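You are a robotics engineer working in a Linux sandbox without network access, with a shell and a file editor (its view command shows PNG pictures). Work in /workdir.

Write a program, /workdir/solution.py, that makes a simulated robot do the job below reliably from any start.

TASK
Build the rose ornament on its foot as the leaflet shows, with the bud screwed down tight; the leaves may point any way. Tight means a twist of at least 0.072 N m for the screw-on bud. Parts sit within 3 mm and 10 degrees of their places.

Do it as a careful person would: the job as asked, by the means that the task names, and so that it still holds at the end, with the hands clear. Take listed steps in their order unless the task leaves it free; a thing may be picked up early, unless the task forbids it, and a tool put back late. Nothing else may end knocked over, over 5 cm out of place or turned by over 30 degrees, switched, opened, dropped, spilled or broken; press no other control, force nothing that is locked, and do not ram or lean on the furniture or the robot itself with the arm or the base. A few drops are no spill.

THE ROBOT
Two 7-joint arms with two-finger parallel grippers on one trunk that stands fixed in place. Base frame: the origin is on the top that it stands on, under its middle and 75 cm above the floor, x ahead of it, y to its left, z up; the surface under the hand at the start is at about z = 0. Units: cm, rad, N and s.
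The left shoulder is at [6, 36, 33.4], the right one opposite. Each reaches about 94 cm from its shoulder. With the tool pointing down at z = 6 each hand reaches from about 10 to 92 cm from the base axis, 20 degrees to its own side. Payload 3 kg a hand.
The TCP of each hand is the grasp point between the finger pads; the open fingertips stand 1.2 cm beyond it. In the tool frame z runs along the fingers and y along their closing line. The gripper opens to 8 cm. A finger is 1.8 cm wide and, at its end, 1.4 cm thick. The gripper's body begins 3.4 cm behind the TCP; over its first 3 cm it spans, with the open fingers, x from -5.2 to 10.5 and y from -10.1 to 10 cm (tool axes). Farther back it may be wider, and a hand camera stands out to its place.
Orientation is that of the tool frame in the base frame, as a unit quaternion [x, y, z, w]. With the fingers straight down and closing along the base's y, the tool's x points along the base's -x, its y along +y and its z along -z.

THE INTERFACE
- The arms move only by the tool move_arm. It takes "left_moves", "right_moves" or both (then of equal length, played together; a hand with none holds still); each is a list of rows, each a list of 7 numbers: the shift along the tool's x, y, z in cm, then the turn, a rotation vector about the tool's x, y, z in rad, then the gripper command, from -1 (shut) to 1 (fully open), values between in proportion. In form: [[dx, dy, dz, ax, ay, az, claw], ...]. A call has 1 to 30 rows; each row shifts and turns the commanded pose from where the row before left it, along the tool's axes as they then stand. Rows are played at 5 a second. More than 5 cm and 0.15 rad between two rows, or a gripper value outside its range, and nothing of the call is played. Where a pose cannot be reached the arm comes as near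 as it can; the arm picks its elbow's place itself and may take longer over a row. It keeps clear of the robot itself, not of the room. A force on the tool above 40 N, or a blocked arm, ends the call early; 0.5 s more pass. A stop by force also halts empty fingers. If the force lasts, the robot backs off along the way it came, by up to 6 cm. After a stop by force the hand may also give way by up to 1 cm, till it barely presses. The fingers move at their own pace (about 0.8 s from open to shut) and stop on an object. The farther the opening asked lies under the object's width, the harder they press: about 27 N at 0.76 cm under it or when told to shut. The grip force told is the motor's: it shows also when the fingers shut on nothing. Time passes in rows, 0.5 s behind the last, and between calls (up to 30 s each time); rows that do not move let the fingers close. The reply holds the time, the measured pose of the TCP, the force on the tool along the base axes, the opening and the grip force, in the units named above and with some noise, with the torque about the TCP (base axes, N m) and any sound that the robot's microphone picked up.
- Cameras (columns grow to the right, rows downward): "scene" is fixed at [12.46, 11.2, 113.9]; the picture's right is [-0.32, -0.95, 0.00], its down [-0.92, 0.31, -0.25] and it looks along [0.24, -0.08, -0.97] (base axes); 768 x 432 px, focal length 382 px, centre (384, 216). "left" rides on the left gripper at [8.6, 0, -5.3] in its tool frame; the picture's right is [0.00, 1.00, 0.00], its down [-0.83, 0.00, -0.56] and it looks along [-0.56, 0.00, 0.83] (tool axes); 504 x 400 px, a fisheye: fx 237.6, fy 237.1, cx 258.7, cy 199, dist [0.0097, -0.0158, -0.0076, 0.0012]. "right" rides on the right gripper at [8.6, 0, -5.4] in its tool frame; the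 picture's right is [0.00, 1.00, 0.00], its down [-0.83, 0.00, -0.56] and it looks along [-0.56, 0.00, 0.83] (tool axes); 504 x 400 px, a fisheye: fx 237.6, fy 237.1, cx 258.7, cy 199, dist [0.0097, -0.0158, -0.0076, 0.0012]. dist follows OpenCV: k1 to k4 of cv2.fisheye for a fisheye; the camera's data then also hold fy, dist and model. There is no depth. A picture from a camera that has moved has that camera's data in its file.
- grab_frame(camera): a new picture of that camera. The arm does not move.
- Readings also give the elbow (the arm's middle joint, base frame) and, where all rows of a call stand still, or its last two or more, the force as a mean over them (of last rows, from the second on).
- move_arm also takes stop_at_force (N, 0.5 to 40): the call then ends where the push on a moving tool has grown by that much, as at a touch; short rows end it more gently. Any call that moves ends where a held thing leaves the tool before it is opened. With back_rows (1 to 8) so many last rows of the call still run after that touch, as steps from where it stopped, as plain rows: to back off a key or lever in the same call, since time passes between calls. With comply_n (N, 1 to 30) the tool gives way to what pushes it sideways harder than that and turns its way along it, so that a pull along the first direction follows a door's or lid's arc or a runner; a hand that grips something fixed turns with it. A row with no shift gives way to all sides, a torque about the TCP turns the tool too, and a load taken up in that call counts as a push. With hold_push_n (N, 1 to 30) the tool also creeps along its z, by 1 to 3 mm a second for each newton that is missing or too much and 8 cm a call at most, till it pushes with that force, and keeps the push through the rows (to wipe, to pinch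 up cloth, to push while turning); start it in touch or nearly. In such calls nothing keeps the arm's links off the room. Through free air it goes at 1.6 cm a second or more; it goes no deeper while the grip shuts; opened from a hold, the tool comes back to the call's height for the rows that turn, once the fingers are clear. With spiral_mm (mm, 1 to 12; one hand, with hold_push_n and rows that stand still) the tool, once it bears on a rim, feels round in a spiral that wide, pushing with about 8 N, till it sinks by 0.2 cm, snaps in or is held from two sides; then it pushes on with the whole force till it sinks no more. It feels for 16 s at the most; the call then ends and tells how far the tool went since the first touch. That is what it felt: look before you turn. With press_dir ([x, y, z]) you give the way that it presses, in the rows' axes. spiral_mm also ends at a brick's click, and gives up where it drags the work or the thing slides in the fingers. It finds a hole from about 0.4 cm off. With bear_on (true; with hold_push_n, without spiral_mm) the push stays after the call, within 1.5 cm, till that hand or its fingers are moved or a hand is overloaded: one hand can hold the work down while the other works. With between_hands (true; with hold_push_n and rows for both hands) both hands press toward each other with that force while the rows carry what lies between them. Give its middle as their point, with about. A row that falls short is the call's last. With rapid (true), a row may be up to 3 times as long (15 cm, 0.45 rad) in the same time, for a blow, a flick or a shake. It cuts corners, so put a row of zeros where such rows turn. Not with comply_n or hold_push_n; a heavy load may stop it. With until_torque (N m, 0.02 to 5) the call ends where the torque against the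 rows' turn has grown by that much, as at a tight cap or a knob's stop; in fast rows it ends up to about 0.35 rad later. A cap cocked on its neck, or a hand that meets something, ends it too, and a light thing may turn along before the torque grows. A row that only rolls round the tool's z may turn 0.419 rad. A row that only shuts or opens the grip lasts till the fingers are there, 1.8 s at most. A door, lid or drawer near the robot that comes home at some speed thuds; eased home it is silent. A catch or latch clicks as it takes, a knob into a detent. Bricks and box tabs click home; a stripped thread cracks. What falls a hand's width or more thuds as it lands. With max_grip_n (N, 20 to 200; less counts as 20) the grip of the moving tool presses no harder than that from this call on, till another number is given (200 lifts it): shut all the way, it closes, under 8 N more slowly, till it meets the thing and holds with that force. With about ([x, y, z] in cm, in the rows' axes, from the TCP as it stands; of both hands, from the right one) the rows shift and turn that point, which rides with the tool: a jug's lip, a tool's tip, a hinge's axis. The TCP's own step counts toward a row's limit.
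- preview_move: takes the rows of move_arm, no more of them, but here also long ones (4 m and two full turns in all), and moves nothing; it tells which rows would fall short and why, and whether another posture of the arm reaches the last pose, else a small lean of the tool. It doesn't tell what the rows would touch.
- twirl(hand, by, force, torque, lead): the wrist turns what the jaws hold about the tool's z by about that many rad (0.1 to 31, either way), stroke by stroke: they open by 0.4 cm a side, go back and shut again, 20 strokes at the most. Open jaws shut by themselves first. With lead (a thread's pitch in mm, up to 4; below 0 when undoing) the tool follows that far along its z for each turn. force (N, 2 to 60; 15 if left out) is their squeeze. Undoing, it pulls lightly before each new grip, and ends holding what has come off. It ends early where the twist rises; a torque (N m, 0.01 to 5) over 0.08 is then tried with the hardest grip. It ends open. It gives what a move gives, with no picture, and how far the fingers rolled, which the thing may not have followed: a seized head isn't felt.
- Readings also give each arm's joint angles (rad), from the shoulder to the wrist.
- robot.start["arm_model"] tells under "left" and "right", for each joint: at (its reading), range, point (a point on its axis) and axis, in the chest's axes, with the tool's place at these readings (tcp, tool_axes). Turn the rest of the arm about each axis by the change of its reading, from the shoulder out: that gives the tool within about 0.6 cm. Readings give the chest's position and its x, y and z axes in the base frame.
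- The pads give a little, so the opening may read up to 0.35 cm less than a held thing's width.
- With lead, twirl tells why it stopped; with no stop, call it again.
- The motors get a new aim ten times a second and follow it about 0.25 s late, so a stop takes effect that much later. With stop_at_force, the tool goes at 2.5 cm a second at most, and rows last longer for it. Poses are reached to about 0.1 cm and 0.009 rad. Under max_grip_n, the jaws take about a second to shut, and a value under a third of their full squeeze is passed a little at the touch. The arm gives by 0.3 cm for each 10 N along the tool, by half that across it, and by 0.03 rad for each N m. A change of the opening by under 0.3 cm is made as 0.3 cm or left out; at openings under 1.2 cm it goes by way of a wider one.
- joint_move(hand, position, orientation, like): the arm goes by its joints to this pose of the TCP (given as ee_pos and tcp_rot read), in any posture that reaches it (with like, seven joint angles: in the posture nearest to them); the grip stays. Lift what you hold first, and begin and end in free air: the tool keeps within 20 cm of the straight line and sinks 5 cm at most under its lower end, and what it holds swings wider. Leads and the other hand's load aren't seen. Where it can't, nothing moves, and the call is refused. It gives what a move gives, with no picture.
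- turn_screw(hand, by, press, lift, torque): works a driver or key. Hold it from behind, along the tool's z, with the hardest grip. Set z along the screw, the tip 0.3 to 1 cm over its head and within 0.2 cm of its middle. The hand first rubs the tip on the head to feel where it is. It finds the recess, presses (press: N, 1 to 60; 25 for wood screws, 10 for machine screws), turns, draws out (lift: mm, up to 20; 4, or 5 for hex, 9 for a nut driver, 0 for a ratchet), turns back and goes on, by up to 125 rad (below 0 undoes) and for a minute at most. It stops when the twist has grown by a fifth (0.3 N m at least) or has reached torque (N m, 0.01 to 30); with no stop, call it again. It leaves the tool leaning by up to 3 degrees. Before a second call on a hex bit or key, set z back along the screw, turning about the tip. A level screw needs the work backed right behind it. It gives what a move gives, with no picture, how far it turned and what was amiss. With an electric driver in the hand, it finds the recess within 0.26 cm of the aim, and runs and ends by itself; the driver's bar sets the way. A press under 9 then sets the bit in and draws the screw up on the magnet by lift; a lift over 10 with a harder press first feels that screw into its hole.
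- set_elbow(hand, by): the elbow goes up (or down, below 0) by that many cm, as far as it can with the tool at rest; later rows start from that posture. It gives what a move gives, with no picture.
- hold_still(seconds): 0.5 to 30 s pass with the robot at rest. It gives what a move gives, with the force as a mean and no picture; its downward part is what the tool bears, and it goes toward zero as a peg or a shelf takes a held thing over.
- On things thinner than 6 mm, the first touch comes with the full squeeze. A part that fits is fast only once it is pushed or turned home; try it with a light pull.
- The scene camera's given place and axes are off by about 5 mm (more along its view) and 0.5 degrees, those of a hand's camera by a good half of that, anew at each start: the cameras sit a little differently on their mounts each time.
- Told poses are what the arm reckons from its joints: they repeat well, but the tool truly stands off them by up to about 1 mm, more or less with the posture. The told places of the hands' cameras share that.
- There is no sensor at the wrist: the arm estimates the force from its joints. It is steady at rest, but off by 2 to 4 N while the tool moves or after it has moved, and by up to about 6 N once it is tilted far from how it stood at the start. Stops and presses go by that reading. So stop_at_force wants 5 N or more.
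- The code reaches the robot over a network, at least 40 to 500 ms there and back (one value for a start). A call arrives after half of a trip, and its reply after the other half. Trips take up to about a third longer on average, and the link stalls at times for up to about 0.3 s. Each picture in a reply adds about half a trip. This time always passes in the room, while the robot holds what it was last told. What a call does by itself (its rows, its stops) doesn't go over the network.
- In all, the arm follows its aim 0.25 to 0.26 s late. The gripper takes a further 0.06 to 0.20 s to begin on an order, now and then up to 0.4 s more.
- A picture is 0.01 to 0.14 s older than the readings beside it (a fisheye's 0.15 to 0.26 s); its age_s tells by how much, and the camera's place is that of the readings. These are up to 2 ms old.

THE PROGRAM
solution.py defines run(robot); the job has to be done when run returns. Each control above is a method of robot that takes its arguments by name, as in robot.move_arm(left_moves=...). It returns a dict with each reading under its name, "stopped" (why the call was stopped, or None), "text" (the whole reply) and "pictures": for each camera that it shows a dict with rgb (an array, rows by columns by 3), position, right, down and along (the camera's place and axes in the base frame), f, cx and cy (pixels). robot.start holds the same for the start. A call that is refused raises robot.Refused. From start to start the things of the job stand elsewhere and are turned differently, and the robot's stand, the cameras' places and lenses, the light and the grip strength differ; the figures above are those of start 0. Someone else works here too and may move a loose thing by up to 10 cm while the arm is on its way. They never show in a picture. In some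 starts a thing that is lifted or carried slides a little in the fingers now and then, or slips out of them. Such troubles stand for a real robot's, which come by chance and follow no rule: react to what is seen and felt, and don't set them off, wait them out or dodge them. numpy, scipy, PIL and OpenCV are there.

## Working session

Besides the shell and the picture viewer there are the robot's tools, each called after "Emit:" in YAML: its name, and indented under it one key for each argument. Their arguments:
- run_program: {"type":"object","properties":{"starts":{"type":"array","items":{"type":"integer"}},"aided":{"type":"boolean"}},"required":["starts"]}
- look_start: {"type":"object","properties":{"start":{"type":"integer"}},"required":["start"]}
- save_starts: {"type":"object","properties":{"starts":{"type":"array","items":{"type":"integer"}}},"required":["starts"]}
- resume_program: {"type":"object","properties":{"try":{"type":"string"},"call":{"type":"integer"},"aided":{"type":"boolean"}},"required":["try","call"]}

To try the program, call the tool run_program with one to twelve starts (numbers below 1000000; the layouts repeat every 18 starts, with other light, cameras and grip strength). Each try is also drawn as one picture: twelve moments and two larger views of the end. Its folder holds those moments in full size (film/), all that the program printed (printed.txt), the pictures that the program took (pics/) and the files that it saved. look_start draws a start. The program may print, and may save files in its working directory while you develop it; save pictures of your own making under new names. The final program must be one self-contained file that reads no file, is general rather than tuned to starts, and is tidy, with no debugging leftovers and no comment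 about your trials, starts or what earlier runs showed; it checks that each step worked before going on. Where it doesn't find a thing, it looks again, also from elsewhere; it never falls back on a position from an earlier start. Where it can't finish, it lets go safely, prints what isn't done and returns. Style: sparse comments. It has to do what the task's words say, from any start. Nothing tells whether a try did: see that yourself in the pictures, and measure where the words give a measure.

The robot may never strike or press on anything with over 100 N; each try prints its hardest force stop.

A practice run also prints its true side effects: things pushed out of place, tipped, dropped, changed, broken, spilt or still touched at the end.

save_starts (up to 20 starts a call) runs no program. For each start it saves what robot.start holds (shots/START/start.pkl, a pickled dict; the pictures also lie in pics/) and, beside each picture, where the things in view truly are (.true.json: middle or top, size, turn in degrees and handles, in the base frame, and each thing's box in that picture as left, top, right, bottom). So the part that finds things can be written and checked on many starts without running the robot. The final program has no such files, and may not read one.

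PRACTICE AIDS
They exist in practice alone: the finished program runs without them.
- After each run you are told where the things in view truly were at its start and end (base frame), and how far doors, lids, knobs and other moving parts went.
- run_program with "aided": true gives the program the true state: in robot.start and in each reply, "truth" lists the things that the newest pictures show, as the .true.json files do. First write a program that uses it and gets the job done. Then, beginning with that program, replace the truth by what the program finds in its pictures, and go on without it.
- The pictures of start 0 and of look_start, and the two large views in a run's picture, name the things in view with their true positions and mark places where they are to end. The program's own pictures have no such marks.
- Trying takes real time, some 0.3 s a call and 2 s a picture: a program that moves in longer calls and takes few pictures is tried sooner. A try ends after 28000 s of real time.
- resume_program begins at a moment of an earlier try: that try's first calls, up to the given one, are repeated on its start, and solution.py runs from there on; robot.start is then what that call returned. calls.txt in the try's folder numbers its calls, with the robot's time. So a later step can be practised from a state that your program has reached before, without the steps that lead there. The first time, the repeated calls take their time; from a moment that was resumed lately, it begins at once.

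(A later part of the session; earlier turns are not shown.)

```bash
cd /workdir && cat src/j_table.py src/i_grasp.py src/g_parts.py
```

```text
# Where the left camera surveys from and what it looks at; the right one mirrors that.
LOOKOUTS = np.array([[[40, 8, 40], [36, 16, 0]], [[28, 14, 42], [32, 24, 0]], [[42, 40, 40], [36, 32, 0]],
                     [[32, 56, 44], [32, 48, 0]]], float)


class Table:
    """What is known of the table, and the ways of looking at it."""

    def __init__(self, rig):
        self.rig = rig
        self.foot, self.built, self.loose, self.refuted = None, {}, {}, []
        self.clutter = lattice((14, 80), (-78, 78), (22, 23), 2).reshape(-1, 3)
        self.surveys = 0
        self.refresh()

    def ornament(self):
        if self.foot is None:
            return []
        parts = [(SHAPES[name], self.foot @ offset) for name, offset in self.built.items()]
        return [(SHAPES["foot"], self.foot), (SHAPES["stem"], self.foot)] + parts

    def bodies(self, without=None):
        return self.ornament() + [(SHAPES[name], ways[0][1]) for name, ways in self.loose.items() if name != without]

    def points(self, without=None):
        return np.concatenate([np.zeros((0, 3))] + [apply(T, shape.cloud) for shape, T in self.bodies(without)])

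    def refresh(self):
        self.rig.obstacles = cKDTree(np.concatenate([self.clutter, self.points()]))

    def on_axis(self, z):
        return self.foot[:3, 3] * [1, 1, 0] + z * Z

    def top(self):
        return max(apply(T, shape.points)[:, 2].max() for shape, T in self.ornament())

    def survey(self):
        """Looks over the whole table with both hands, from a little elsewhere each time."""
        rig, views = self.rig, []
        wander = 6 * heading(2.4 * self.surveys) * (self.surveys > 0)
        for hand in HANDS:
            rig.use(hand)
            rig.jaws(hand, 8)
            own = []
            for eye, target in (LOOKOUTS + wander) * [1, rig.arms[hand].side, 1]:
                q, found = rig.arms[hand].postures([rig.aim(hand, target, eye, X)])
                if found[0] and rig.clearance(hand, q)[0] > 0:
                    rig.travel(hand, q[0])
                    own.append(rig.look(hand))
            if self.surveys == 0:
                own.append(rig.view(hand, rig.robot.start))
                rig.mount[hand] = mount_from_pads(own)
                for view in own:
                    view.T = view.told @ rig.mount[hand]
            views += own
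        self.surveys += 1
        survey = Survey(views)
        before = self.foot
        self.find_foot(survey)
        wanted = [name for name in SEAT if name not in self.built]
        self.loose = survey.find(wanted, self.ornament(), self.refuted)
        clutter = survey.clutter(self.points()[::3])
        bases = np.array([arm.shoulder[:2] for arm in rig.arms.values()])
        self.clutter = clutter[np.linalg.norm(clutter[:, None, :2] - bases, axis=-1).min(1) > 11]
        self.refresh()
        if before is None or gap(before, self.foot)[0] > 0.4:
            self.measure_foot()

    def fit_ornament(self, T, views, reaches, spread=SLIDING, hiding=()):
        riders = [(SHAPES[name], offset) for name, offset in self.built.items() if name != "leaf collar"]
        if "leaf collar" in self.built:
            hiding = [*hiding, (SHAPES["leaf collar"], T @ self.built["leaf collar"])]
        return fit(SHAPES["foot"], T, views, reaches, spread, hiding, [(SHAPES["stem"], np.eye(4))] + riders)

    def find_foot(self, survey):
        starts = [pose(None, T[:3, 3] * [1, 1, 0]) for _, _, T in survey.guesses("foot")]
        if self.foot is not None:
            starts = [self.foot] + [pose(self.foot[:3, :3], T[:3, 3]) for T in starts]
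        fits = [self.fit_ornament(T, survey.nearest_views(T[:3, 3]), (5, 3, 2)) for T in starts]
        T, score = max(fits, key=itemgetter(1), default=(None, 0))
        if score < 0.45:
            raise Trouble("the foot is not to be seen")
        self.foot = T

    def measure_foot(self):
        """The stem's place and turn, from three sides."""
        views = []
        for _ in range(3):
            views.append(self.glance(self.on_axis(15.5), (15, 19, 24), (32, 45), apart=views))
        T, score = self.fit_ornament(self.foot, views, (10, 6, 3, 2))
        if "sepal star" in self.built:
            starts = [T @ pose(rot(yaw * Z)) for yaw in np.arange(-3, 3) * FIFTH / 6]
            T, score = max((self.fit_ornament(U, views, (6, 3, 2), FLAT) for U in starts), key=itemgetter(1))
        else:
            bare = SEAT[next(name for name in SEAT if name not in self.built)] + 1.5
            T = pose(rot(stem_yaw(views, T[:3, 3] * [1, 1, 0], max(bare, 7)) * Z), T[:3, 3])
            T, score = self.fit_ornament(T, views, (3, 2, 2))
        if score < 0.45:
            raise Trouble("the foot is not where it was seen")
        self.foot = pose(rot(math.atan2(T[1, 0], T[0, 0]) * Z), T[:3, 3] * [1, 1, 0])
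        self.refresh()

    def track_foot(self, view, hiding=()):
        """Follows small shifts of the ornament. False if it is no longer there."""
        T, score = self.fit_ornament(self.foot, [view], (7, 4, 3, 2), hiding=hiding)
        shift = (T[:3, 3] - self.foot[:3, 3]) * [1, 1, 0]
        far = np.linalg.norm(shift)
        if score < 0.45 or far > 0.8:
            return False
        self.foot = shifted(self.foot, shift * np.interp(far, (0.1, 0.35), (0.3, 0.9)))
        return True

    def glance(self, target, distances, elevations, apart=(), bearing=None):
        """A close view of the target: from another side than the given views, or from near the given bearing."""
        rig = self.rig
        ways = list(itertools.product(distances, elevations, np.arange(0, 360, 20) * DEG))
        eyes = np.array([target + d * (math.cos(e * DEG) * heading(a) + math.sin(e * DEG) * Z) for d, e, a in ways])
        far, _, side = np.array(ways).T
        cost = 0.12 * (far - far.min())
        for view in apart:
            taken = math.atan2(*(view.eye - target)[1::-1])
            cost += 3 * np.maximum(0, 1.5 - np.abs(wrap(side - taken)))
        if bearing is not None:
            cost += 3 * wrap(side - bearing) ** 2
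        sight = target + unit(eyes - target)[:, None] * np.arange(7, 15)[:, None]
        cost += 4 * (rig.obstacles.query(sight, distance_upper_bound=3)[0].min(1) < 1.5)
        options = []
        for hand in HANDS:
            q, found = rig.arms[hand].postures([rig.aim(hand, target, eye) for eye in eyes])
            resting = np.abs(rig.joints(hand) - rig.rest(hand)).max() < 0.25
            total = np.where(found, cost + rig.effort(hand, q) + 0.4 * resting, np.inf)
            options += [(total[i], hand, q[i]) for i in np.argsort(total)[:4] if np.isfinite(total[i])]
        for _, hand, q in sorted(options, key=first):
            rig.use(hand)
            if rig.route(hand, q) is not None:
                rig.travel(hand, q)
                return rig.look(hand)
        raise Trouble("there is no place to look from")

    def inspect(self, name):
        """A loose part's pose, from two close views."""
        for _ in range(2):
            if name not in self.loose:
                self.survey()
        if name not in self.loose:
            self.refuted = []
            raise Trouble("the %s is not to be seen" % name)
        T = self.loose[name][0][1]
        target, views = middle_of(name, T), []
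        for end in (1, -1):
            if name == "bud" and abs(T[2, 2]) < 0.7:
                views.append(self.glance(target, (17, 22), (45, 58), bearing=math.atan2(end * T[1, 2], end * T[0, 2])))
            else:
                views.append(self.glance(target, (18, 23), (52, 68), apart=views))
        hiding = self.bodies(without=name)
        fits = [(odd, *best_rest(name, T, views, (10, 6, 3, 2, 2), hiding)) for odd, T in self.loose[name]]
        _, score, T = max(fits, key=lambda entry: entry[1] - entry[0] / 2)
        if score < 0.68:
            self.refuted.append((name, target))
            del self.loose[name]
            raise Trouble("the %s is not where it was seen" % name)
        if name == "bud":
            ends = [settle(SHAPES[name], U, views, (4, 3, 2, 2), hiding) for U in (T, T @ pose(rot(math.pi * X), 6.15 * Z))]
            T = max(ends, key=lambda end: 3 * end[0] + smooth_end(end[1], views))[1]
        self.loose[name] = [(0, T)]
        self.refresh()
        return T


DOWN = np.diag([-1.0, 1, -1])
# The hand behind its fingers, as boxes in the tool's axes: palm, the box on its back, camera, bracket and wrist.
HAND = np.array([[[-2.4, -10.2, -6], [2.4, 10.2, -3.4]], [[-3.3, -10.5, -11], [3.3, 10.5, -6]],
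                 [[-5.3, -2.3, -8.5], [-2, 2.3, -4.4]], [[7.2, -1.9, -8.2], [10.7, 1.9, -4.6]],
                 [[2, -1, -10], [8, 1, -6.3]], [[-6, -9, -15], [6, 9, -11]], [[-5, -5, -24], [5, 5, -15]]])

# The tool's pose in the part's axes, the opening before, the reading when shut, and how much speaks against it.
Grasp = namedtuple("Grasp", "kind tool opening width cost")


def hand_gap(tools, opening, points):
    """The least gap between the hand at each of the poses and the points."""
    tools = np.asarray(tools, np.float32)
    flat, gaps = tools.reshape(-1, 4, 4), []
    boxes = np.concatenate([finger_boxes(opening)[::2], HAND]).astype(np.float32)
    for tool in flat:
        local = (points - tool[:3, 3]) @ tool[:3, :3]
        local[:, 1] = np.abs(local[:, 1])
        local = local[((local > (-9, -1, -27)) & (local < (14, 13.5, 4))).all(1)].T
        outside = np.maximum(boxes[:, 0, :, None] - local, local - boxes[:, 1, :, None])
        gaps.append(outside.max(1).min(initial=3.0))
    return np.reshape(gaps, tools.shape[:-2])


def hand_bottom(tools, opening):
    boxes = np.concatenate([finger_boxes(opening), HAND])
    up = tools[..., None, 2, :3]
    return tools[..., 2, 3] + np.minimum(boxes[:, 0] * up, boxes[:, 1] * up).sum(-1).min(-1)


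def round_grasps(ways, turns, opening, width):
    """Grasps across a round body; each way is a height, the tool's tilt from the body's axis, and a cost."""
    return [Grasp((height, tilt), pose(rot(turn * DEG * Z) @ DOWN @ rot(tilt * DEG * Y), height * Z), opening, width, cost)
            for height, tilt, cost in ways for turn in turns]


def petal_pinches(name, lean, phase):
    (radius, height), _ = wall(WALLS[name], 0.88)
    z = np.array([-math.sin(lean * DEG), 0, -math.cos(lean * DEG)])
    grasps = []
    for side, (swing, back, cost) in itertools.product((1, -1), ((0, 0.7, 0), (18, 0.85, 1), (-18, 0.85, 1))):
        tool = pose(frame(z, side * X) @ rot(swing * DEG * Y), (radius, 0, height) - back * z)
        grasps += [Grasp((side, swing), pose(rot((phase + k * FIFTH) * Z)) @ tool, 1.7, 0.45, cost) for k in range(5)]
    return grasps


def blade_pinches():
    """Grasps from the edge on one of the collar's leaves, for a collar that lies on its side."""
    grasps = []
    for edge, side, turn in itertools.product((1, -1), (1, -1), (0, math.pi)):
        tool = pose(frame(edge * Y, side * np.array([-0.06, 0, 1])), (4.4, -0.3 * edge, 1.76))
        grasps.append(Grasp((edge, side), pose(rot(turn * Z)) @ tool, 2.2, 0.25, 1))
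    return grasps


ROUND = range(0, 360, 20)
GRASPS = {
    "long sleeve": round_grasps([(3.1, 0, 0.3), (3.0, 25, 0.2), (2.9, 50, 0), (2.6, 70, 0), (2.4, 90, 0),
                                 (3.0, -25, 0.4), (2.6, -50, 0.4)], ROUND, 3.8, 2.2),
    "leaf collar": round_grasps([(1.5, 0, 0.1), (1.6, 25, 0.1), (1.7, 50, 0.2), (1.6, -25, 0.3)], (0, 180), 4.0, 2.45)
    + round_grasps([(1.55, 0, 0.4), (1.65, 25, 0.4)], (-20, 20, 160, 200), 5.0, 2.45) + blade_pinches(),
    "short sleeve": round_grasps([(2.0, 0, 0.1), (1.9, 25, 0.1), (1.9, 50, 0.1), (1.5, 70, 0), (1.3, 90, 0),
                                  (1.9, -25, 0.3), (1.5, -50, 0.4)], ROUND, 3.8, 2.2),
    "sepal star": round_grasps([(2.3, 0, 0)], range(0, 360, 36), 4.2, 2.9),
    "large cup": petal_pinches("large cup", 31, 0),
    "medium cup": petal_pinches("medium cup", 22, FIFTH / 2),
    "small cup": petal_pinches("small cup", 12, 0),
    "bud": round_grasps([(4.6, 0, 0), (4.6, 25, 0), (4.2, 50, 0), (4.2, 60, 0.1), (4.5, 70, 0), (5.0, 80, 0.3),
                         (4.6, -25, 0), (4.6, -45, 0.5)], ROUND, 5.0, 3.05),
}


def same_poses(name, T):
    """The poses that a part can't be told from, with a lying round part's x pointing up."""
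    poses = [T]
    if "sleeve" in name:
        poses.append(T @ pose(rot(math.pi * X), 2 * SHAPES[name].middle))
    if SHAPES[name].fold == 0 and abs(T[2, 2]) < 0.7:
        poses = [pose(frame(U[:3, 2], np.cross(U[:3, 2], Z)), U[:3, 3]) for U in poses]
    return poses


def cup_shape(curve, phase):
    petals = round_about(petal(curve, (0.97, 0.895, 0.79, 0.7), 0.0, 0.145, 0.24), 5, phase)
    return Shape([tube(1.47, 0.665, 1.19, True)] + petals, "pink", 5)


# The parts in the leaflet's order, each with the height at which its underside belongs.
SEAT = {"long sleeve": 2.8, "leaf collar": 6.8, "short sleeve": 8.6, "sepal star": 11.1,
        "large cup": 12.7, "medium cup": 13.87, "small cup": 15.05, "bud": 16.27}
SHOULDER, STEM_TOP = 15.63, 17.5
WALLS = {"large cup": (1.1, 0.15, 5.17, -0.18, 4.52, 2.96, 5.99, 4.47),
         "medium cup": (1.1, 0.15, 4.04, 0.04, 3.19, 2.66, 4.44, 4.36),
         "small cup": (1.1, 0.15, 2.85, -0.04, 2.31, 2.28, 2.94, 4.05)}
SHAPES = {
    "long sleeve": Shape([tube(1.14, 0.845, 3.96)], "green"),
    "leaf collar": Shape([tube(1.3, 0.84, 1.75)] + round_about(leaf(
        (1.0, 6.79), (0.09, 0.84, 1.4, 1.63, 1.5, 1.1, 0.54, 0.02), (0.51, 1.54, 1.94, 1.59), -0.03, 0.23), 2), "green", 2),
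    "short sleeve": Shape([tube(1.14, 0.845, 2.46)], "green"),
    "sepal star": Shape([tube(1.56, 0.66, 1.57, True)] + round_about(leaf(
        (1.45, 3.95), (0.12, 0.62, 0.84, 0.75, 0.41, 0.02), (1.05, 1.28, 1.15), -0.05, 0.26), 5, FIFTH / 2), "green", 5),
    "large cup": cup_shape(WALLS["large cup"], 0),
    "medium cup": cup_shape(WALLS["medium cup"], FIFTH / 2),
    "small cup": cup_shape(WALLS["small cup"], 0),
    "bud": Shape([lathe([(0, 1), (0.31, 1), (0.31, 0), (1.19, 0), (1.45, 0.5), (1.53, 1.2), (1.59, 2.2), (1.62, 3.4),
                         (1.6, 4.6), (1.29, 6), (0.72, 6), (0.72, 6.28), (0, 6.28)])], "crimson"),
    "foot": Shape([lathe([(5.56, 0), (5.56, 0.55), (5.34, 1.46), (4.64, 1.86), (2.5, 1.9), (0, 2)], 40)], "white"),
    "stem": Shape([lathe([(0.635, 2.8), (0.635, SHOULDER), (0, SHOULDER)], 5, 0.635),
                   lathe([(0.63, SHOULDER), (0.35, 16.44), (0.35, 17.44), (0, 17.44)], 12)], None, 5),
}
```

```bash
cd /workdir && cat src/d_rig.py src/a_geo.py x_dev.py
```

```text
MAST = np.array([[-2 - 0.2 * z, 0, z] for z in range(4, 110, 5)])


class Trouble(Exception):
    """A step did not go as planned."""


class Rig:
    """The robot's two arms: readings, plain moves, and planned travel among what has been seen."""

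    def __init__(self, robot):
        self.robot = robot
        self.reading = robot.start
        self.arms = {hand: Arm(robot.start, hand) for hand in HANDS}
        self.claw = dict.fromkeys(HANDS, 1.0)
        self.mount = {hand: np.eye(4) for hand in HANDS}
        self.load = dict.fromkeys(HANDS)
        self.camera, self.table_tint = {}, {}
        for hand in HANDS:
            self.table_tint[hand] = commonest(tints(robot.start["pictures"][hand]["rgb"])[30:330:3, 60:440:3].reshape(-1, 2))
            self.camera[hand] = inv(self.tool(hand)) @ self.view(hand, robot.start).told
        self.obstacles = cKDTree([[0, 0, -50]])

    def tool(self, hand):
        return pose(Rotation.from_quat(self.reading[hand + "_tcp_rot"]).as_matrix(), self.reading[hand + "_ee_pos"])

    def joints(self, hand):
        return np.array(self.reading[hand + "_joint angles"])

    def opening(self, hand):
        return self.reading[hand + "_grip_width"]

    def view(self, hand, reply):
        return View(reply["pictures"][hand], self.tool(hand), self.opening(hand), self.mount[hand], self.table_tint[hand])

    def look(self, hand):
        self.reading = self.robot.hold_still(seconds=0.5)
        return self.view(hand, self.robot.grab_frame(camera=hand))

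    def play(self, hand, rows, **options):
        rows = [[float(v) for v in row] for row in rows]
        for i in range(0, len(rows), 30):
            self.reading = self.robot.move_arm(**{hand + "_moves": rows[i:i + 30]}, **options)
            if self.reading["stopped"]:
                return False
        return True

    def rows(self, hand, way, step):
        here, rows = self.tool(hand), []
        for goal in way:
            far, turn = gap(here, goal)
            n = max(1, math.ceil(far / step), math.ceil(turn / min(0.14, 0.05 * step + 0.02)))
            poses = [blend(here, goal, i / n) for i in range(n + 1)]
            for a, b in zip(poses, poses[1:]):
                d = inv(a) @ b
                rows.append([*d[:3, 3], *rotvec(d[:3, :3]), self.claw[hand]])
            here = goal
        return rows

    def line(self, hand, *way, step=3.0, **options):
        """Straight through the given poses. True if the last one was reached."""
        done = self.play(hand, self.rows(hand, way, step), **options)
        far, turn = gap(self.tool(hand), way[-1])
        return done and far < 0.5 and turn < 0.05

    def jaws(self, hand, opening, **options):
        self.claw[hand] = float(np.clip(opening / 4 - 1, -1, 1))
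        self.play(hand, [[0] * 6 + [self.claw[hand]]], **options)
        return self.opening(hand)

    def clearance(self, hand, q, near_work=False, alone=False):
        """The least gap of each posture to the robot itself, the table and what stands on it."""
        arm, twin = self.arms[hand], self.arms[other(hand)]
        balls, radius, link = arm.balls(q), arm.radius, arm.link
        if self.load[hand] is not None and not near_work:
            load = self.load[hand]
            balls = np.concatenate([balls, apply(arm.tool_at(q), load)], 1)
            radius, link = np.append(radius, np.full(len(load), 1.0)), np.append(link, np.full(len(load), 7))

        def between(a, ra, b, rb):
            return (np.linalg.norm(a[:, :, None] - b[:, None], axis=-1) - ra[:, None] - rb).min((1, 2))

        far, near, moving = link >= 6, link <= 2, link >= 2
        gaps = [between(balls[:, far], radius[far], balls[:, near], radius[near])]
        others = self.rest(other(hand)) if alone else self.joints(other(hand))
        margin = np.where(twin.link == 0, -2.5, 0) + (2.0 if near_work else 4.2)
        gaps.append(between(balls[:, moving], radius[moving], twin.balls(others), twin.radius + margin))
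        gaps.append(between(balls[:, moving], radius[moving], MAST[None], np.full(len(MAST), 5.0)))
        outer = (link >= 3) & ((radius > 4.2) | (not near_work))
        gaps.append((balls[:, outer, 2] - radius[outer]).min(1) - 1)
        gaps.append((self.obstacles.query(balls[:, outer], distance_upper_bound=15)[0] - radius[outer]).min(1))
        return np.min(gaps, 0)

    def _free(self, hand, a, b, least):
        n = 2 + int(np.abs(b - a).max() / 0.06)
        return self.clearance(hand, np.linspace(a, b, n)).min() >= least

    def follow(self, hand, q, way):
        """The postures that the arm passes when it goes from q straight through the poses."""
        arm, passed, good = self.arms[hand], [], np.ones(len(q), bool)
        for goals in way:
            q, found = arm.solve(goals, q, rounds=7, relax=False)
            good &= found
            passed.append(q)
        return np.stack(passed, 1), good

    def route(self, hand, goal):
        arm, here = self.arms[hand], self.joints(hand)
        least = min(1.5, *(self.clearance(hand, [here, goal]) - 0.3))
        if self._free(hand, here, goal, least):
            return [goal]
        stops = []
        for q in (here, goal):
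            T = arm.tool_at(q)[0]
            out = unit((T[:3, 3] - arm.shoulder) * [1, 1, 0])
            tries = np.array([shifted(T, max(4, z - T[2, 3]) * Z + r * out) for z in (20, 32, 42) for r in (0, 10)])
            raised, found = arm.solve(tries, np.tile(q, (len(tries), 1)), rounds=20, relax=False)
            stops.append([q] + [r for r in raised[found] if self._free(hand, q, r, least)])
        pairs = sorted(((a, b) for a in stops[0] for b in stops[1]),
                       key=lambda ab: np.abs(np.diff([here, *ab, goal], axis=0)).max(1).sum())
        for by_rest in (False, True):
            for a, b in pairs:
                way = [a, self.rest(hand, (a[6] + b[6]) / 2), b] if by_rest else [a, b]
                if all(self._free(hand, u, v, least) for u, v in zip(way, way[1:])):
                    return [q for q in way if q is not here and q is not goal] + [goal]
        rng = np.random.default_rng(0)
        tries = np.clip((here + goal) / 2 + rng.normal(0, 0.5, (400, 7)), arm.low + 0.2, arm.high - 0.2)
        tries = tries[self.clearance(hand, tries) > 3]
        for via in sorted(tries, key=lambda q: np.abs(q - here).sum() + np.abs(q - goal).sum()):
            if self._free(hand, here, via, least) and self._free(hand, via, goal, least):
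                return [via, goal]
        return None

    def rest(self, hand, roll=None):
        return np.array([-0.1, -0.75, 0, 2.2, 0, 1.45, self.joints(hand)[6] if roll is None else roll])

    def travel(self, hand, goal):
        """By the joints to a posture, on a way that is clear."""
        way = self.route(hand, goal)
        if way is None:
            raise Trouble("no clear way for the %s arm" % hand)
        for stop in way:
            here = self.joints(hand)
            n = math.ceil((np.abs(stop - here) * [1, 1, 1, 1, 0.7, 0.7, 0.3]).max() / 0.7 + 1e-6)
            for q in np.linspace(here, stop, n + 1)[1:]:
                T = self.arms[hand].tool_at(q)[0]
                try:
                    self.reading = self.robot.joint_move(
                        hand=hand, position=T[:3, 3].tolist(),
                        orientation=Rotation.from_matrix(T[:3, :3]).as_quat().tolist(), like=q.tolist())
                except self.robot.Refused as refusal:
                    raise Trouble("the %s arm can't go there: %s" % (hand, refusal))
                if self.reading["stopped"]:
                    raise Trouble("the %s arm was stopped: %s" % (hand, self.reading["stopped"]))

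    def use(self, hand):
        """Gives this hand the room: the other one goes to rest."""
        idle = other(hand)
        if np.abs(self.joints(idle) - self.rest(idle)).max() > 0.25:
            self.travel(idle, self.rest(idle))

    def aim(self, hand, target, eye, ahead=None):
        """The tool's pose with which its camera, at eye, has the target in the middle and the fingers ahead."""
        z = unit(np.subtract(target, eye))
        return pose(frame(z, z * [1, 1, 0] + Z if ahead is None else ahead), eye) @ inv(self.camera[hand])

    def effort(self, hand, q):
        """What speaks against each posture: strained joints, little room and a long way."""
        room = self.clearance(hand, q, alone=True)
        way = (np.abs(q - self.joints(hand)) * [1, 1, 1, 1, 0.7, 0.7, 0.3]).max(1)
        return np.where(room > 0.5, self.arms[hand].strain(q) + 0.15 * way + 0.3 * np.maximum(0, 2.5 - room), np.inf)
import itertools
import math
from collections import namedtuple
from operator import itemgetter

import cv2
import numpy as np
from scipy import ndimage
from scipy.spatial import cKDTree
from scipy.spatial.transform import Rotation

X, Y, Z = np.eye(3)
DEG = math.pi / 180
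FIFTH = 2 * math.pi / 5
HANDS = ("left", "right")
first = itemgetter(0)


def other(hand):
    return HANDS[hand == "left"]


def unit(v):
    v = np.asarray(v, float)
    return v / (np.linalg.norm(v, axis=-1, keepdims=True) + 1e-12)


def rot(vector):
    return Rotation.from_rotvec(vector).as_matrix()


def rotvec(matrix):
    return Rotation.from_matrix(matrix).as_rotvec()


def pose(turn=None, at=(0, 0, 0)):
    T = np.eye(4)
    if turn is not None:
        T[:3, :3] = turn
    T[:3, 3] = at
    return T


def inv(T):
    return np.linalg.inv(T)


def apply(T, points):
    return np.asarray(points, float) @ np.swapaxes(T[..., :3, :3], -1, -2) + T[..., None, :3, 3]


def shifted(T, by):
    T = np.array(T)
    T[..., :3, 3] += by
    return T


def backed(tool, by):
    return shifted(tool, -np.asarray(by)[..., None] * tool[..., :3, 2])


def at_height(T, z):
    return shifted(T, (z - T[..., 2, 3])[..., None] * Z)


def frame(z, y):
    """Axes with the given z, and y as near to the given one as can be."""
    z = unit(z)
    x = unit(np.cross(y, z))
    return np.column_stack([x, np.cross(z, x), z])


def heading(angle):
    return np.array([math.cos(angle), math.sin(angle), 0.0])


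def angle_between(a, b):
    return math.acos(float(np.clip(unit(a) @ unit(b), -1, 1)))


def wrap(angle, period=2 * math.pi):
    return (angle + period / 2) % period - period / 2


def gap(A, B):
    return np.linalg.norm(A[:3, 3] - B[:3, 3]), np.linalg.norm(rotvec(A[:3, :3].T @ B[:3, :3]))


def blend(A, B, share):
    turn = A[:3, :3] @ rot(share * rotvec(A[:3, :3].T @ B[:3, :3]))
    return pose(turn, A[:3, 3] + share * (B[:3, 3] - A[:3, 3]))


def lattice(x, y, z, step):
    return np.stack(np.meshgrid(*(np.arange(*ends, step, dtype=np.float32) for ends in (x, y, z)), indexing="ij"), -1)


# ---- development harness (not part of the solution) ----
import sys, time, pickle, traceback
np.set_printoptions(precision=2, suppress=True, linewidth=220)
TRUE = {'ornament foot':'foot','long stem sleeve':'long sleeve','leaf collar':'leaf collar','short stem sleeve':'short sleeve','sepal star':'sepal star','large petal cup':'large cup','medium petal cup':'medium cup','small petal cup':'small cup','screw-on bud':'bud'}
DEV = dict(views=[], truth={}, fits=[], clock=0)
_run = run
def _callers(n=2, skip=2):
    f = sys._getframe(skip); out = []
    while f and len(out) < n:
        if not f.f_code.co_name.startswith(('<', '_')): out.append(f.f_code.co_name)
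        f = f.f_back
    return '<'.join(out)
def _name(shape): return next(n for n, s in SHAPES.items() if s is shape)
def _err(name, T):
    t = DEV['truth'].get(name)
    if t is None: return ''
    sh = SHAPES[name]; c = middle_of(name, T)
    if name == 'foot': c = T[:3, 3] + 8.7 * Z
    c0 = np.array(t['centre'], float)
    if sh.fold == 5:
        R = rot(t['yaw'] * DEG * Z); p = apply(T, sh.points) @ R; c = R @ ((p.min(0) + p.max(0)) / 2) if t['tilt'] < 3 else c
    s = 'err %s tilt %.0f/%s' % (c - c0, math.degrees(angle_between(T[:3, 2], Z)), t['tilt'])
    if sh.fold == 5 or name == 'foot': s += ' dyaw %.0f' % wrap(math.degrees(math.atan2(T[1, 0], T[0, 0])) - t['yaw'] - 18, 72)
    return s
def _wrap_fit(fn, score_first):
    def g(shape, T, views, *a, **k):
        r = fn(shape, T, views, *a, **k)
        U, sc = r[::-1] if score_first else r
        who = _callers(3)
        if not who.startswith('judged') and 'find<' not in who and not who.endswith('find'):
            name = _name(shape)
            ids = [next((i for i, v in enumerate(DEV['views']) if v['view'] is w), -1) for w in views]
            DEV['fits'].append((who, name, U, ids, sc))
            d = gap(T, U)
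            print('   fit#%d %s %s v%s %.2f moved %.2f/%.1f %s' % (len(DEV['fits']) - 1, who.rsplit('<', 1)[0], name, ids, sc, d[0], math.degrees(d[1]), _err(name, U)))
        return r
    return g
fit = _wrap_fit(fit, False); settle = _wrap_fit(settle, True)
class Spy:
    def __init__(s, robot): s._r = robot; s.start = robot.start; s.Refused = robot.Refused; s.n = 0
    def __getattr__(s, k):
        f = getattr(s._r, k)
        def g(**a):
            s.n += 1
            try: r = f(**a)
            except s.Refused as e:
                print('  REFUSED', k, _callers(4), e); raise
            DEV['clock'] = r.get('clock', 0); DEV['calls'] = s.n
            if k == 'grab_frame' or r.get('truth'):
                for t in r.get('truth') or []:
                    if t['name'] in TRUE: DEV['truth'][TRUE[t['name']]] = t
            h = a.get('hand') or ('left' if 'left_moves' in a else 'right')
            extra = [l for l in r['text'].split('\n') if l.startswith(('sound', 'heard', 'fingers')) or 'sound' in l or 'thud' in l]
            if r.get('stopped') or extra or _callers(1) in ('tighten',) or (k == 'move_arm' and 'max_grip_n' in a) or 'until_torque' in a:
                print('  call %d %s %s %s F%s M%s w%s %s %s' % (s.n, k, _callers(4), np.array(r.get(h + '_ee_pos', 0)), r.get(h + '_wrist_force'), r.get(h + '_moment'), r.get(h + '_grip_width'), (r.get('stopped') or '')[:110], extra))
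            return r
        return g
_look = Rig.look
def look(self, hand):
    v = _look(self, hand); DEV['views'].append(dict(view=v, hand=hand, who=_callers(3), truth=dict(DEV['truth']))); return v
Rig.look = look
def _trace(cls, name, show=lambda r: ''):
    f = getattr(cls, name)
    def g(self, *a, **k):
        print('%s %s  t=%.0f call %s cpu %.0f' % (name, [x for x in a if isinstance(x, str)], DEV['clock'], DEV.get('calls'), time.process_time()))
        r = f(self, *a, **k)
        if show(r): print('  ->', show(r))
        return r
    g.__name__ = '_' + name; g.__code__ = g.__code__.replace(co_name='_g')
    setattr(cls, name, g)
_trace(Job, 'add'); _trace(Job, 'screw'); _trace(Job, 'recover'); _trace(Table, 'survey')
_trace(Job, 'plan_pick', lambda p: p and '%s kind %s hover %.0f q %s' % (p.hand, p.grasp.kind, p.hover, p.posture))
_trace(Job, 'thread', lambda p: 'bottom z')
def run(robot):
    sys.stdout = open('log.txt', 'w', buffering=1)
    try:
        _run(Spy(robot))
    except Exception:
        traceback.print_exc(file=sys.stdout)
    print('END t=%.0f cpu %.0f' % (DEV['clock'], time.process_time()), {n: (t['centre'], t['yaw'], t['tilt'], t['foot_top_z'][0]) for n, t in DEV['truth'].items()})
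    V = [dict(d, view={k: x for k, x in d['view'].__dict__.items() if k not in ('smooth', '_masks')}) for d in DEV['views']]
    pickle.dump((V, DEV['fits']), open('dev.pkl', 'wb'))
```

```bash
cd /workdir && cat src/b_kin.py src/h_survey.py; ls; ls shots | head -40
```

```text
class Arm:
    """Kinematics of one arm, and balls that enclose its links."""

    def __init__(self, start, hand):
        model = start["arm_model"][hand]
        chest, axes = np.array(start["chest position"]), np.array(start["chest axes"])
        self.at = np.array(model["at"])
        self.low, self.high = np.array(model["range"]).T
        self.point = np.array(model["point"]) @ axes + chest
        self.axis = unit(np.array(model["axis"]) @ axes)
        tool_axes = np.array(model["tool_axes"]) @ axes
        self.tool = pose(frame(tool_axes[2], tool_axes[1]), np.array(model["tcp"]) @ axes + chest)
        self.shoulder = self.point[0]
        self.side = np.sign(self.shoulder[1])
        self.link, self.centre, self.radius = self._balls()

    def _balls(self):
        p, a = self.point, self.axis
        upper = unit(p[2] - p[0])
        fore = a[4] * np.sign(a[4] @ (p[4] - p[3]))
        tool = self.tool
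        balls = [(0, p[0] - h * Z, r) for h, r in ((29, 10.5), (23, 9.5), (17, 9.0), (11, 9.0), (5, 9.0))]
        balls += [(0, p[0] - 27 * Z - 8 * X, 11.5)]
        balls += [(1, p[0] + s * a[1], 6.5) for s in (-7, 0, 7)]
        balls += [(2, p[0] + s * upper, 6.5) for s in (8, 16, 24)]
        balls += [(3, p[3] + s * a[3], 6.5) for s in (-5.5, 0, 5.5)]
        balls += [(4, p[4] - s * fore, 6.2) for s in (33, 27, 21)]
        balls += [(5, p[4] - s * fore - t * a[5], r) for s, t, r in ((15, 6, 4.5), (8, 8, 4.5), (0, 7, 5.5))]
        balls += [(6, p[4], 5.5)]
        balls += [(7, apply(tool, [[0, 0, -z]])[0], 5.2) for z in (25, 19, 13)]
        balls += [(7, apply(tool, [[0, y, -7]])[0], 4.0) for y in (-7, -2.5, 2.5, 7)]
        balls += [(7, apply(tool, [[8.6, 0, -6]])[0], 2.8), (7, apply(tool, [[4, 0, -8.5]])[0], 2.5)]
        balls += [(7, apply(tool, [[0, y, -1]])[0], 2.2) for y in (-4, 0, 4)]
        return (np.array(column) for column in zip(*balls))

    def links(self, q):
        """The motion of every link from the posture in which the model was given."""
        q = np.atleast_2d(q)
        chain = [np.tile(np.eye(4), (len(q), 1, 1))]
        for j in range(7):
            step = chain[0].copy()
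            K = np.cross(np.eye(3), self.axis[j])
            d = (q[:, j] - self.at[j])[:, None, None]
            step[:, :3, :3] += np.sin(d) * K + (1 - np.cos(d)) * (K @ K)
            step[:, :3, 3] = self.point[j] - step[:, :3, :3] @ self.point[j]
            chain.append(chain[-1] @ step)
        return np.stack(chain, 1)

    def tool_at(self, q):
        return self.links(q)[:, 7] @ self.tool

    def balls(self, q):
        M = self.links(q)[:, self.link]
        return np.einsum("nbij,bj->nbi", M[..., :3, :3], self.centre) + M[..., :3, 3]

    def slack(self, q):
        """Each posture's distance to the nearest end of a joint's range; the elbow needs less."""
        room = np.minimum(q - self.low, self.high - q)
        return (room * [1, 1, 1, 2.5, 1, 1, 1]).min(-1)

    def solve(self, goals, q, rounds=45, relax=True):
        """Postures that reach the goals, found from q. Returns them and which ones got there."""
        q = np.array(q, float)
        for i in range(rounds):
            M = self.links(q)
            T = M[:, 7] @ self.tool
            axes = np.einsum("njab,jb->nja", M[:, :7, :3, :3], self.axis)
            points = np.einsum("njab,jb->nja", M[:, :7, :3, :3], self.point) + M[:, :7, :3, 3]
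            turn = rotvec(goals[:, :3, :3] @ np.swapaxes(T[:, :3, :3], 1, 2))
            error = np.concatenate([(goals[:, :3, 3] - T[:, :3, 3]) / 30, turn], 1)
            J = np.swapaxes(np.concatenate([np.cross(axes, T[:, None, :3, 3] - points) / 30, axes], 2), 1, 2)
            pull = np.zeros_like(q)
            if relax and i < rounds - 8:
                pull = np.maximum(0, self.low + 0.5 - q) - np.maximum(0, q - self.high + 0.5)
                pull[:, 3] = 0
                pull[:, 2] -= 0.25 * q[:, 2]
            rest = error - np.einsum("nij,nj->ni", J, pull)
            gain = np.linalg.solve(J @ np.swapaxes(J, 1, 2) + 1e-3 * np.eye(6), rest[..., None])[..., 0]
            step = np.einsum("nij,ni->nj", J, gain) + pull
            step *= np.minimum(1, 0.4 / (np.abs(step).max(1, keepdims=True) + 1e-9))
            q = np.clip(q + step, self.low + 0.02, self.high - 0.02)
        return q, np.abs(error).max(1) < 2e-3

    def postures(self, goals):
        """For each goal the easiest posture with the elbow up, and whether there is one."""
        goals = np.asarray(goals)
        wrist = goals[:, :3, 3] - 20 * goals[:, :3, 2] - self.shoulder
        seeds = np.tile([0, 0.1, 0, 2.1, 0, 0.9, 0], (len(goals), 3, 1)).astype(float)
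        seeds[..., 0] = (np.arctan2(wrist[:, 1], wrist[:, 0]) * self.axis[0, 2])[:, None]
        seeds[..., 6] = self.low[6] + (self.high[6] - self.low[6]) * np.array([0.17, 0.5, 0.83])
        q, found = self.solve(np.repeat(goals, 3, 0), seeds.reshape(-1, 7))
        strain = np.where(found, self.strain(q), np.inf).reshape(-1, 3)
        best = strain.argmin(1)
        rows = np.arange(len(goals))
        return q.reshape(-1, 3, 7)[rows, best], np.isfinite(strain[rows, best])

    def strain(self, q):
        near_end = np.maximum(0, 0.5 - self.slack(q))
        return 8 * near_end ** 2 + 0.3 * q[:, 2] ** 2 + 0.15 * q[:, 4] ** 2 + np.maximum(0, 0.9 - q[:, 3]) ** 2


CELL = 0.4


def lying_ways(name):
    """The ways in which a part may rest on the table: for each, how usual it is and its turns about the vertical."""
    fold = SHAPES[name].fold
    about_axis = np.arange(0, 2 * math.pi / fold, (24 if name in WALLS else 12) * DEG) if fold else [0.0]
    round_table = np.arange(0, 2 * math.pi if fold else math.pi, 18 * DEG)
    ways = [(0.0, 0, about_axis)]
    if name in WALLS:
        ways += [(0.1, 65, round_table), (0.1, 180, about_axis)]
    elif name == "leaf collar":
        ways += [(0.02, 90, round_table), (0.06, 180, about_axis)]
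    elif name == "sepal star":
        ways += [(0.06, 180, about_axis)]
    elif name != "foot":
        ways += [(0.0, 90, round_table)]
    return [(odd, [rot(yaw * Z) @ rot(tilt * DEG * X) for yaw in yaws]) for odd, tilt, yaws in ways]


def middle_of(name, T):
    return apply(T, [SHAPES[name].middle])[0]


def best_rest(name, T, views, reaches, hiding=()):
    """Settles a part from each of the turns about the vertical that look alike from afar."""
    shape, lying = SHAPES[name], abs(T[2, 2]) < 0.7
    yaws = (-24, 0, 24) if name in WALLS else (0, 45, 90, 135) if lying and name == "short sleeve" else (0,)
    starts = [nudged(T, shape.middle, np.array([0, 0, 0, 0, 0, yaw * DEG])) for yaw in yaws]
    return max((settle(shape, start, views, reaches, hiding) for start in starts), key=first)


class Survey:
    """What a set of views from above tells about the things on the table."""

    def __init__(self, views):
        self.views = views
        self.cells = lattice((-4, 74), (-70, 70), (0.2, 7.4), CELL)
        colours = ("green", "pink", "white", "wood")
        votes = np.zeros(self.cells.shape[:3] + (4,), np.float32)
        for view in views:
            masks = np.stack([view.mask(colour) for colour in colours], -1) * view.open_pixels()[..., None]
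            votes += sample(masks, view.project(self.cells))
        doubt = votes.sum(-1) * 0.25 + votes[..., 3] * 1.5 + 0.25
        self.hull = {colour: votes[..., i] / (0.75 * votes[..., i] + doubt) for i, colour in enumerate(colours[:3])}

    def guesses(self, name):
        """Poses in which the part would fill cells of its colour and have none round it."""
        shape = SHAPES[name]
        hull = np.pad(self.hull[KINDS.get(shape.colour, shape.colour)], ((22, 22), (22, 22), (0, 16)))
        near = np.argwhere(ndimage.maximum_filter(hull.max(2), 3) > 0.55)
        near = near[((near >= 22) & (near < np.array(hull.shape[:2]) - 22)).all(1)]
        if not len(near):
            return []
        strides = np.array([hull.shape[1] * hull.shape[2], hull.shape[2], 1])
        around = lattice((-8.4, 8.5), (-8.4, 8.5), (0, 0.1), CELL).reshape(-1, 3)
        found = []
        for odd, turns in lying_ways(name):
            scores, poses = [], []
            for turn in turns:
                T = pose(turn, -turn @ shape.middle)
                T[2, 3] += 0.6 * (name != "foot") - apply(T, shape.cloud)[:, 2].min()
                cloud = apply(T, shape.cloud)
                apart, nearest = cKDTree(cloud[:, :2]).query(around[:, :2])
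                ring = (around + cloud[nearest] * Z)[(apart > 0.7) & (apart < 1.2)]
                means = []
                for points in (cloud, ring):
                    points = points[::1 + len(points) // 70]
                    offsets = np.round((points - 0.2 * Z) / CELL).astype(int) @ strides
                    means.append(hull.ravel()[(near @ strides[:2])[:, None] + offsets].mean(1))
                scores.append(means[0] - means[1] - odd)
                poses.append(T)
            scores, places = np.array(scores), self.cells[near[:, 0] - 22, near[:, 1] - 22, 0] * [1, 1, 0]
            for _ in range(3):
                i, k = np.unravel_index(scores.argmax(), scores.shape)
                found.append((scores[i, k], odd, shifted(poses[i], places[k])))
                scores[:, np.linalg.norm(places - places[k], axis=1) < 3] = -1
        top = max(score for score, _, _ in found)
        return [guess for guess in found if guess[0] > max(0.3, top - 0.25)]

    def nearest_views(self, point, count=4):
        seeing = [view for view in self.views if view.sees(point[None], 0.5)[0]]
        return sorted(seeing, key=lambda view: np.linalg.norm(view.eye - point))[:count]

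    def find(self, names, hiding, refuted):
        """For each named part that is seen, the poses that it may have there, the likeliest first."""
        ranked = []
        for name in names:
            for _, odd, T in self.guesses(name):
                score, T = best_rest(name, T, self.nearest_views(middle_of(name, T)), (5, 3, 2, 2), hiding)
                ranked.append((score - odd / 2, name, odd, T))
        ranked.sort(key=first, reverse=True)
        places, found = {}, {}
        for score, name, odd, T in ranked:
            middle = middle_of(name, T)
            owner = [n for n, place in places.items() if np.linalg.norm(place - middle) < 2.2]
            wrong = any(n == name and np.linalg.norm(place - middle) < 1.5 for n, place in refuted)
            if score > 0.58 and name not in places and not owner and not wrong:
                places[name], found[name] = middle, [(odd, T)]
            elif owner == [name]:
                found[name].append((odd, T))
        return found

    def clutter(self, known):
        """Points in whatever stands on the table, apart from the known points."""
        cells = lattice((-6, 84), (-78, 78), (1.5, 34), 1.0)
        free, hidden = np.zeros((2,) + cells.shape[:3], np.float32)
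        for view in self.views:
            grey = np.log(view.smooth.sum(-1) + 60)
            plain = cv2.morphologyEx(grey, cv2.MORPH_GRADIENT, np.ones((3, 3))) < 0.15
            table = cv2.erode((plain & (view.mask("wood") > 0.5)).astype(np.float32), np.ones((5, 5)))
            room = view.open_pixels()
            votes = sample(np.stack([table * room, (1 - view.covered_by(known)) * room], -1), view.project(cells))
            free += votes[..., 0]
            hidden += votes[..., 1]
        unexplained = (hidden > 1.5) | (cKDTree(known).query(cells, distance_upper_bound=4)[0] > 4)
        return cells[np.logical_and.accumulate((free < 0.5) & unexplained, axis=2)]
__pycache__
ba.py
ba1.pkl
ba_init.pkl
ba_init.py
base.py
build_data.py
close.pkl
data.py
lib.py
m0.png
m1.png
m2.png
mk.sh
pics
runs
shapes0.py
shots
solution.py
src
start0
t_bud0.py
t_close.py
t_col.py
t_end.py
t_find.py
t_fing.py
t_fit0.py
t_kin.py
t_ov.py
t_rank.py
t_show.py
t_stem0.py
t_sv.py
t_yaw.py
truth.py
truths.txt
viz.py
x_base.py
x_data.py
x_dev.py
x_hand.py
x_phys.py
x_phys2.py
x_probe.py
x_screw.py
0
1
10
11
12
13
14
15
16
17
2
3
4
5
6
7
8
9
```

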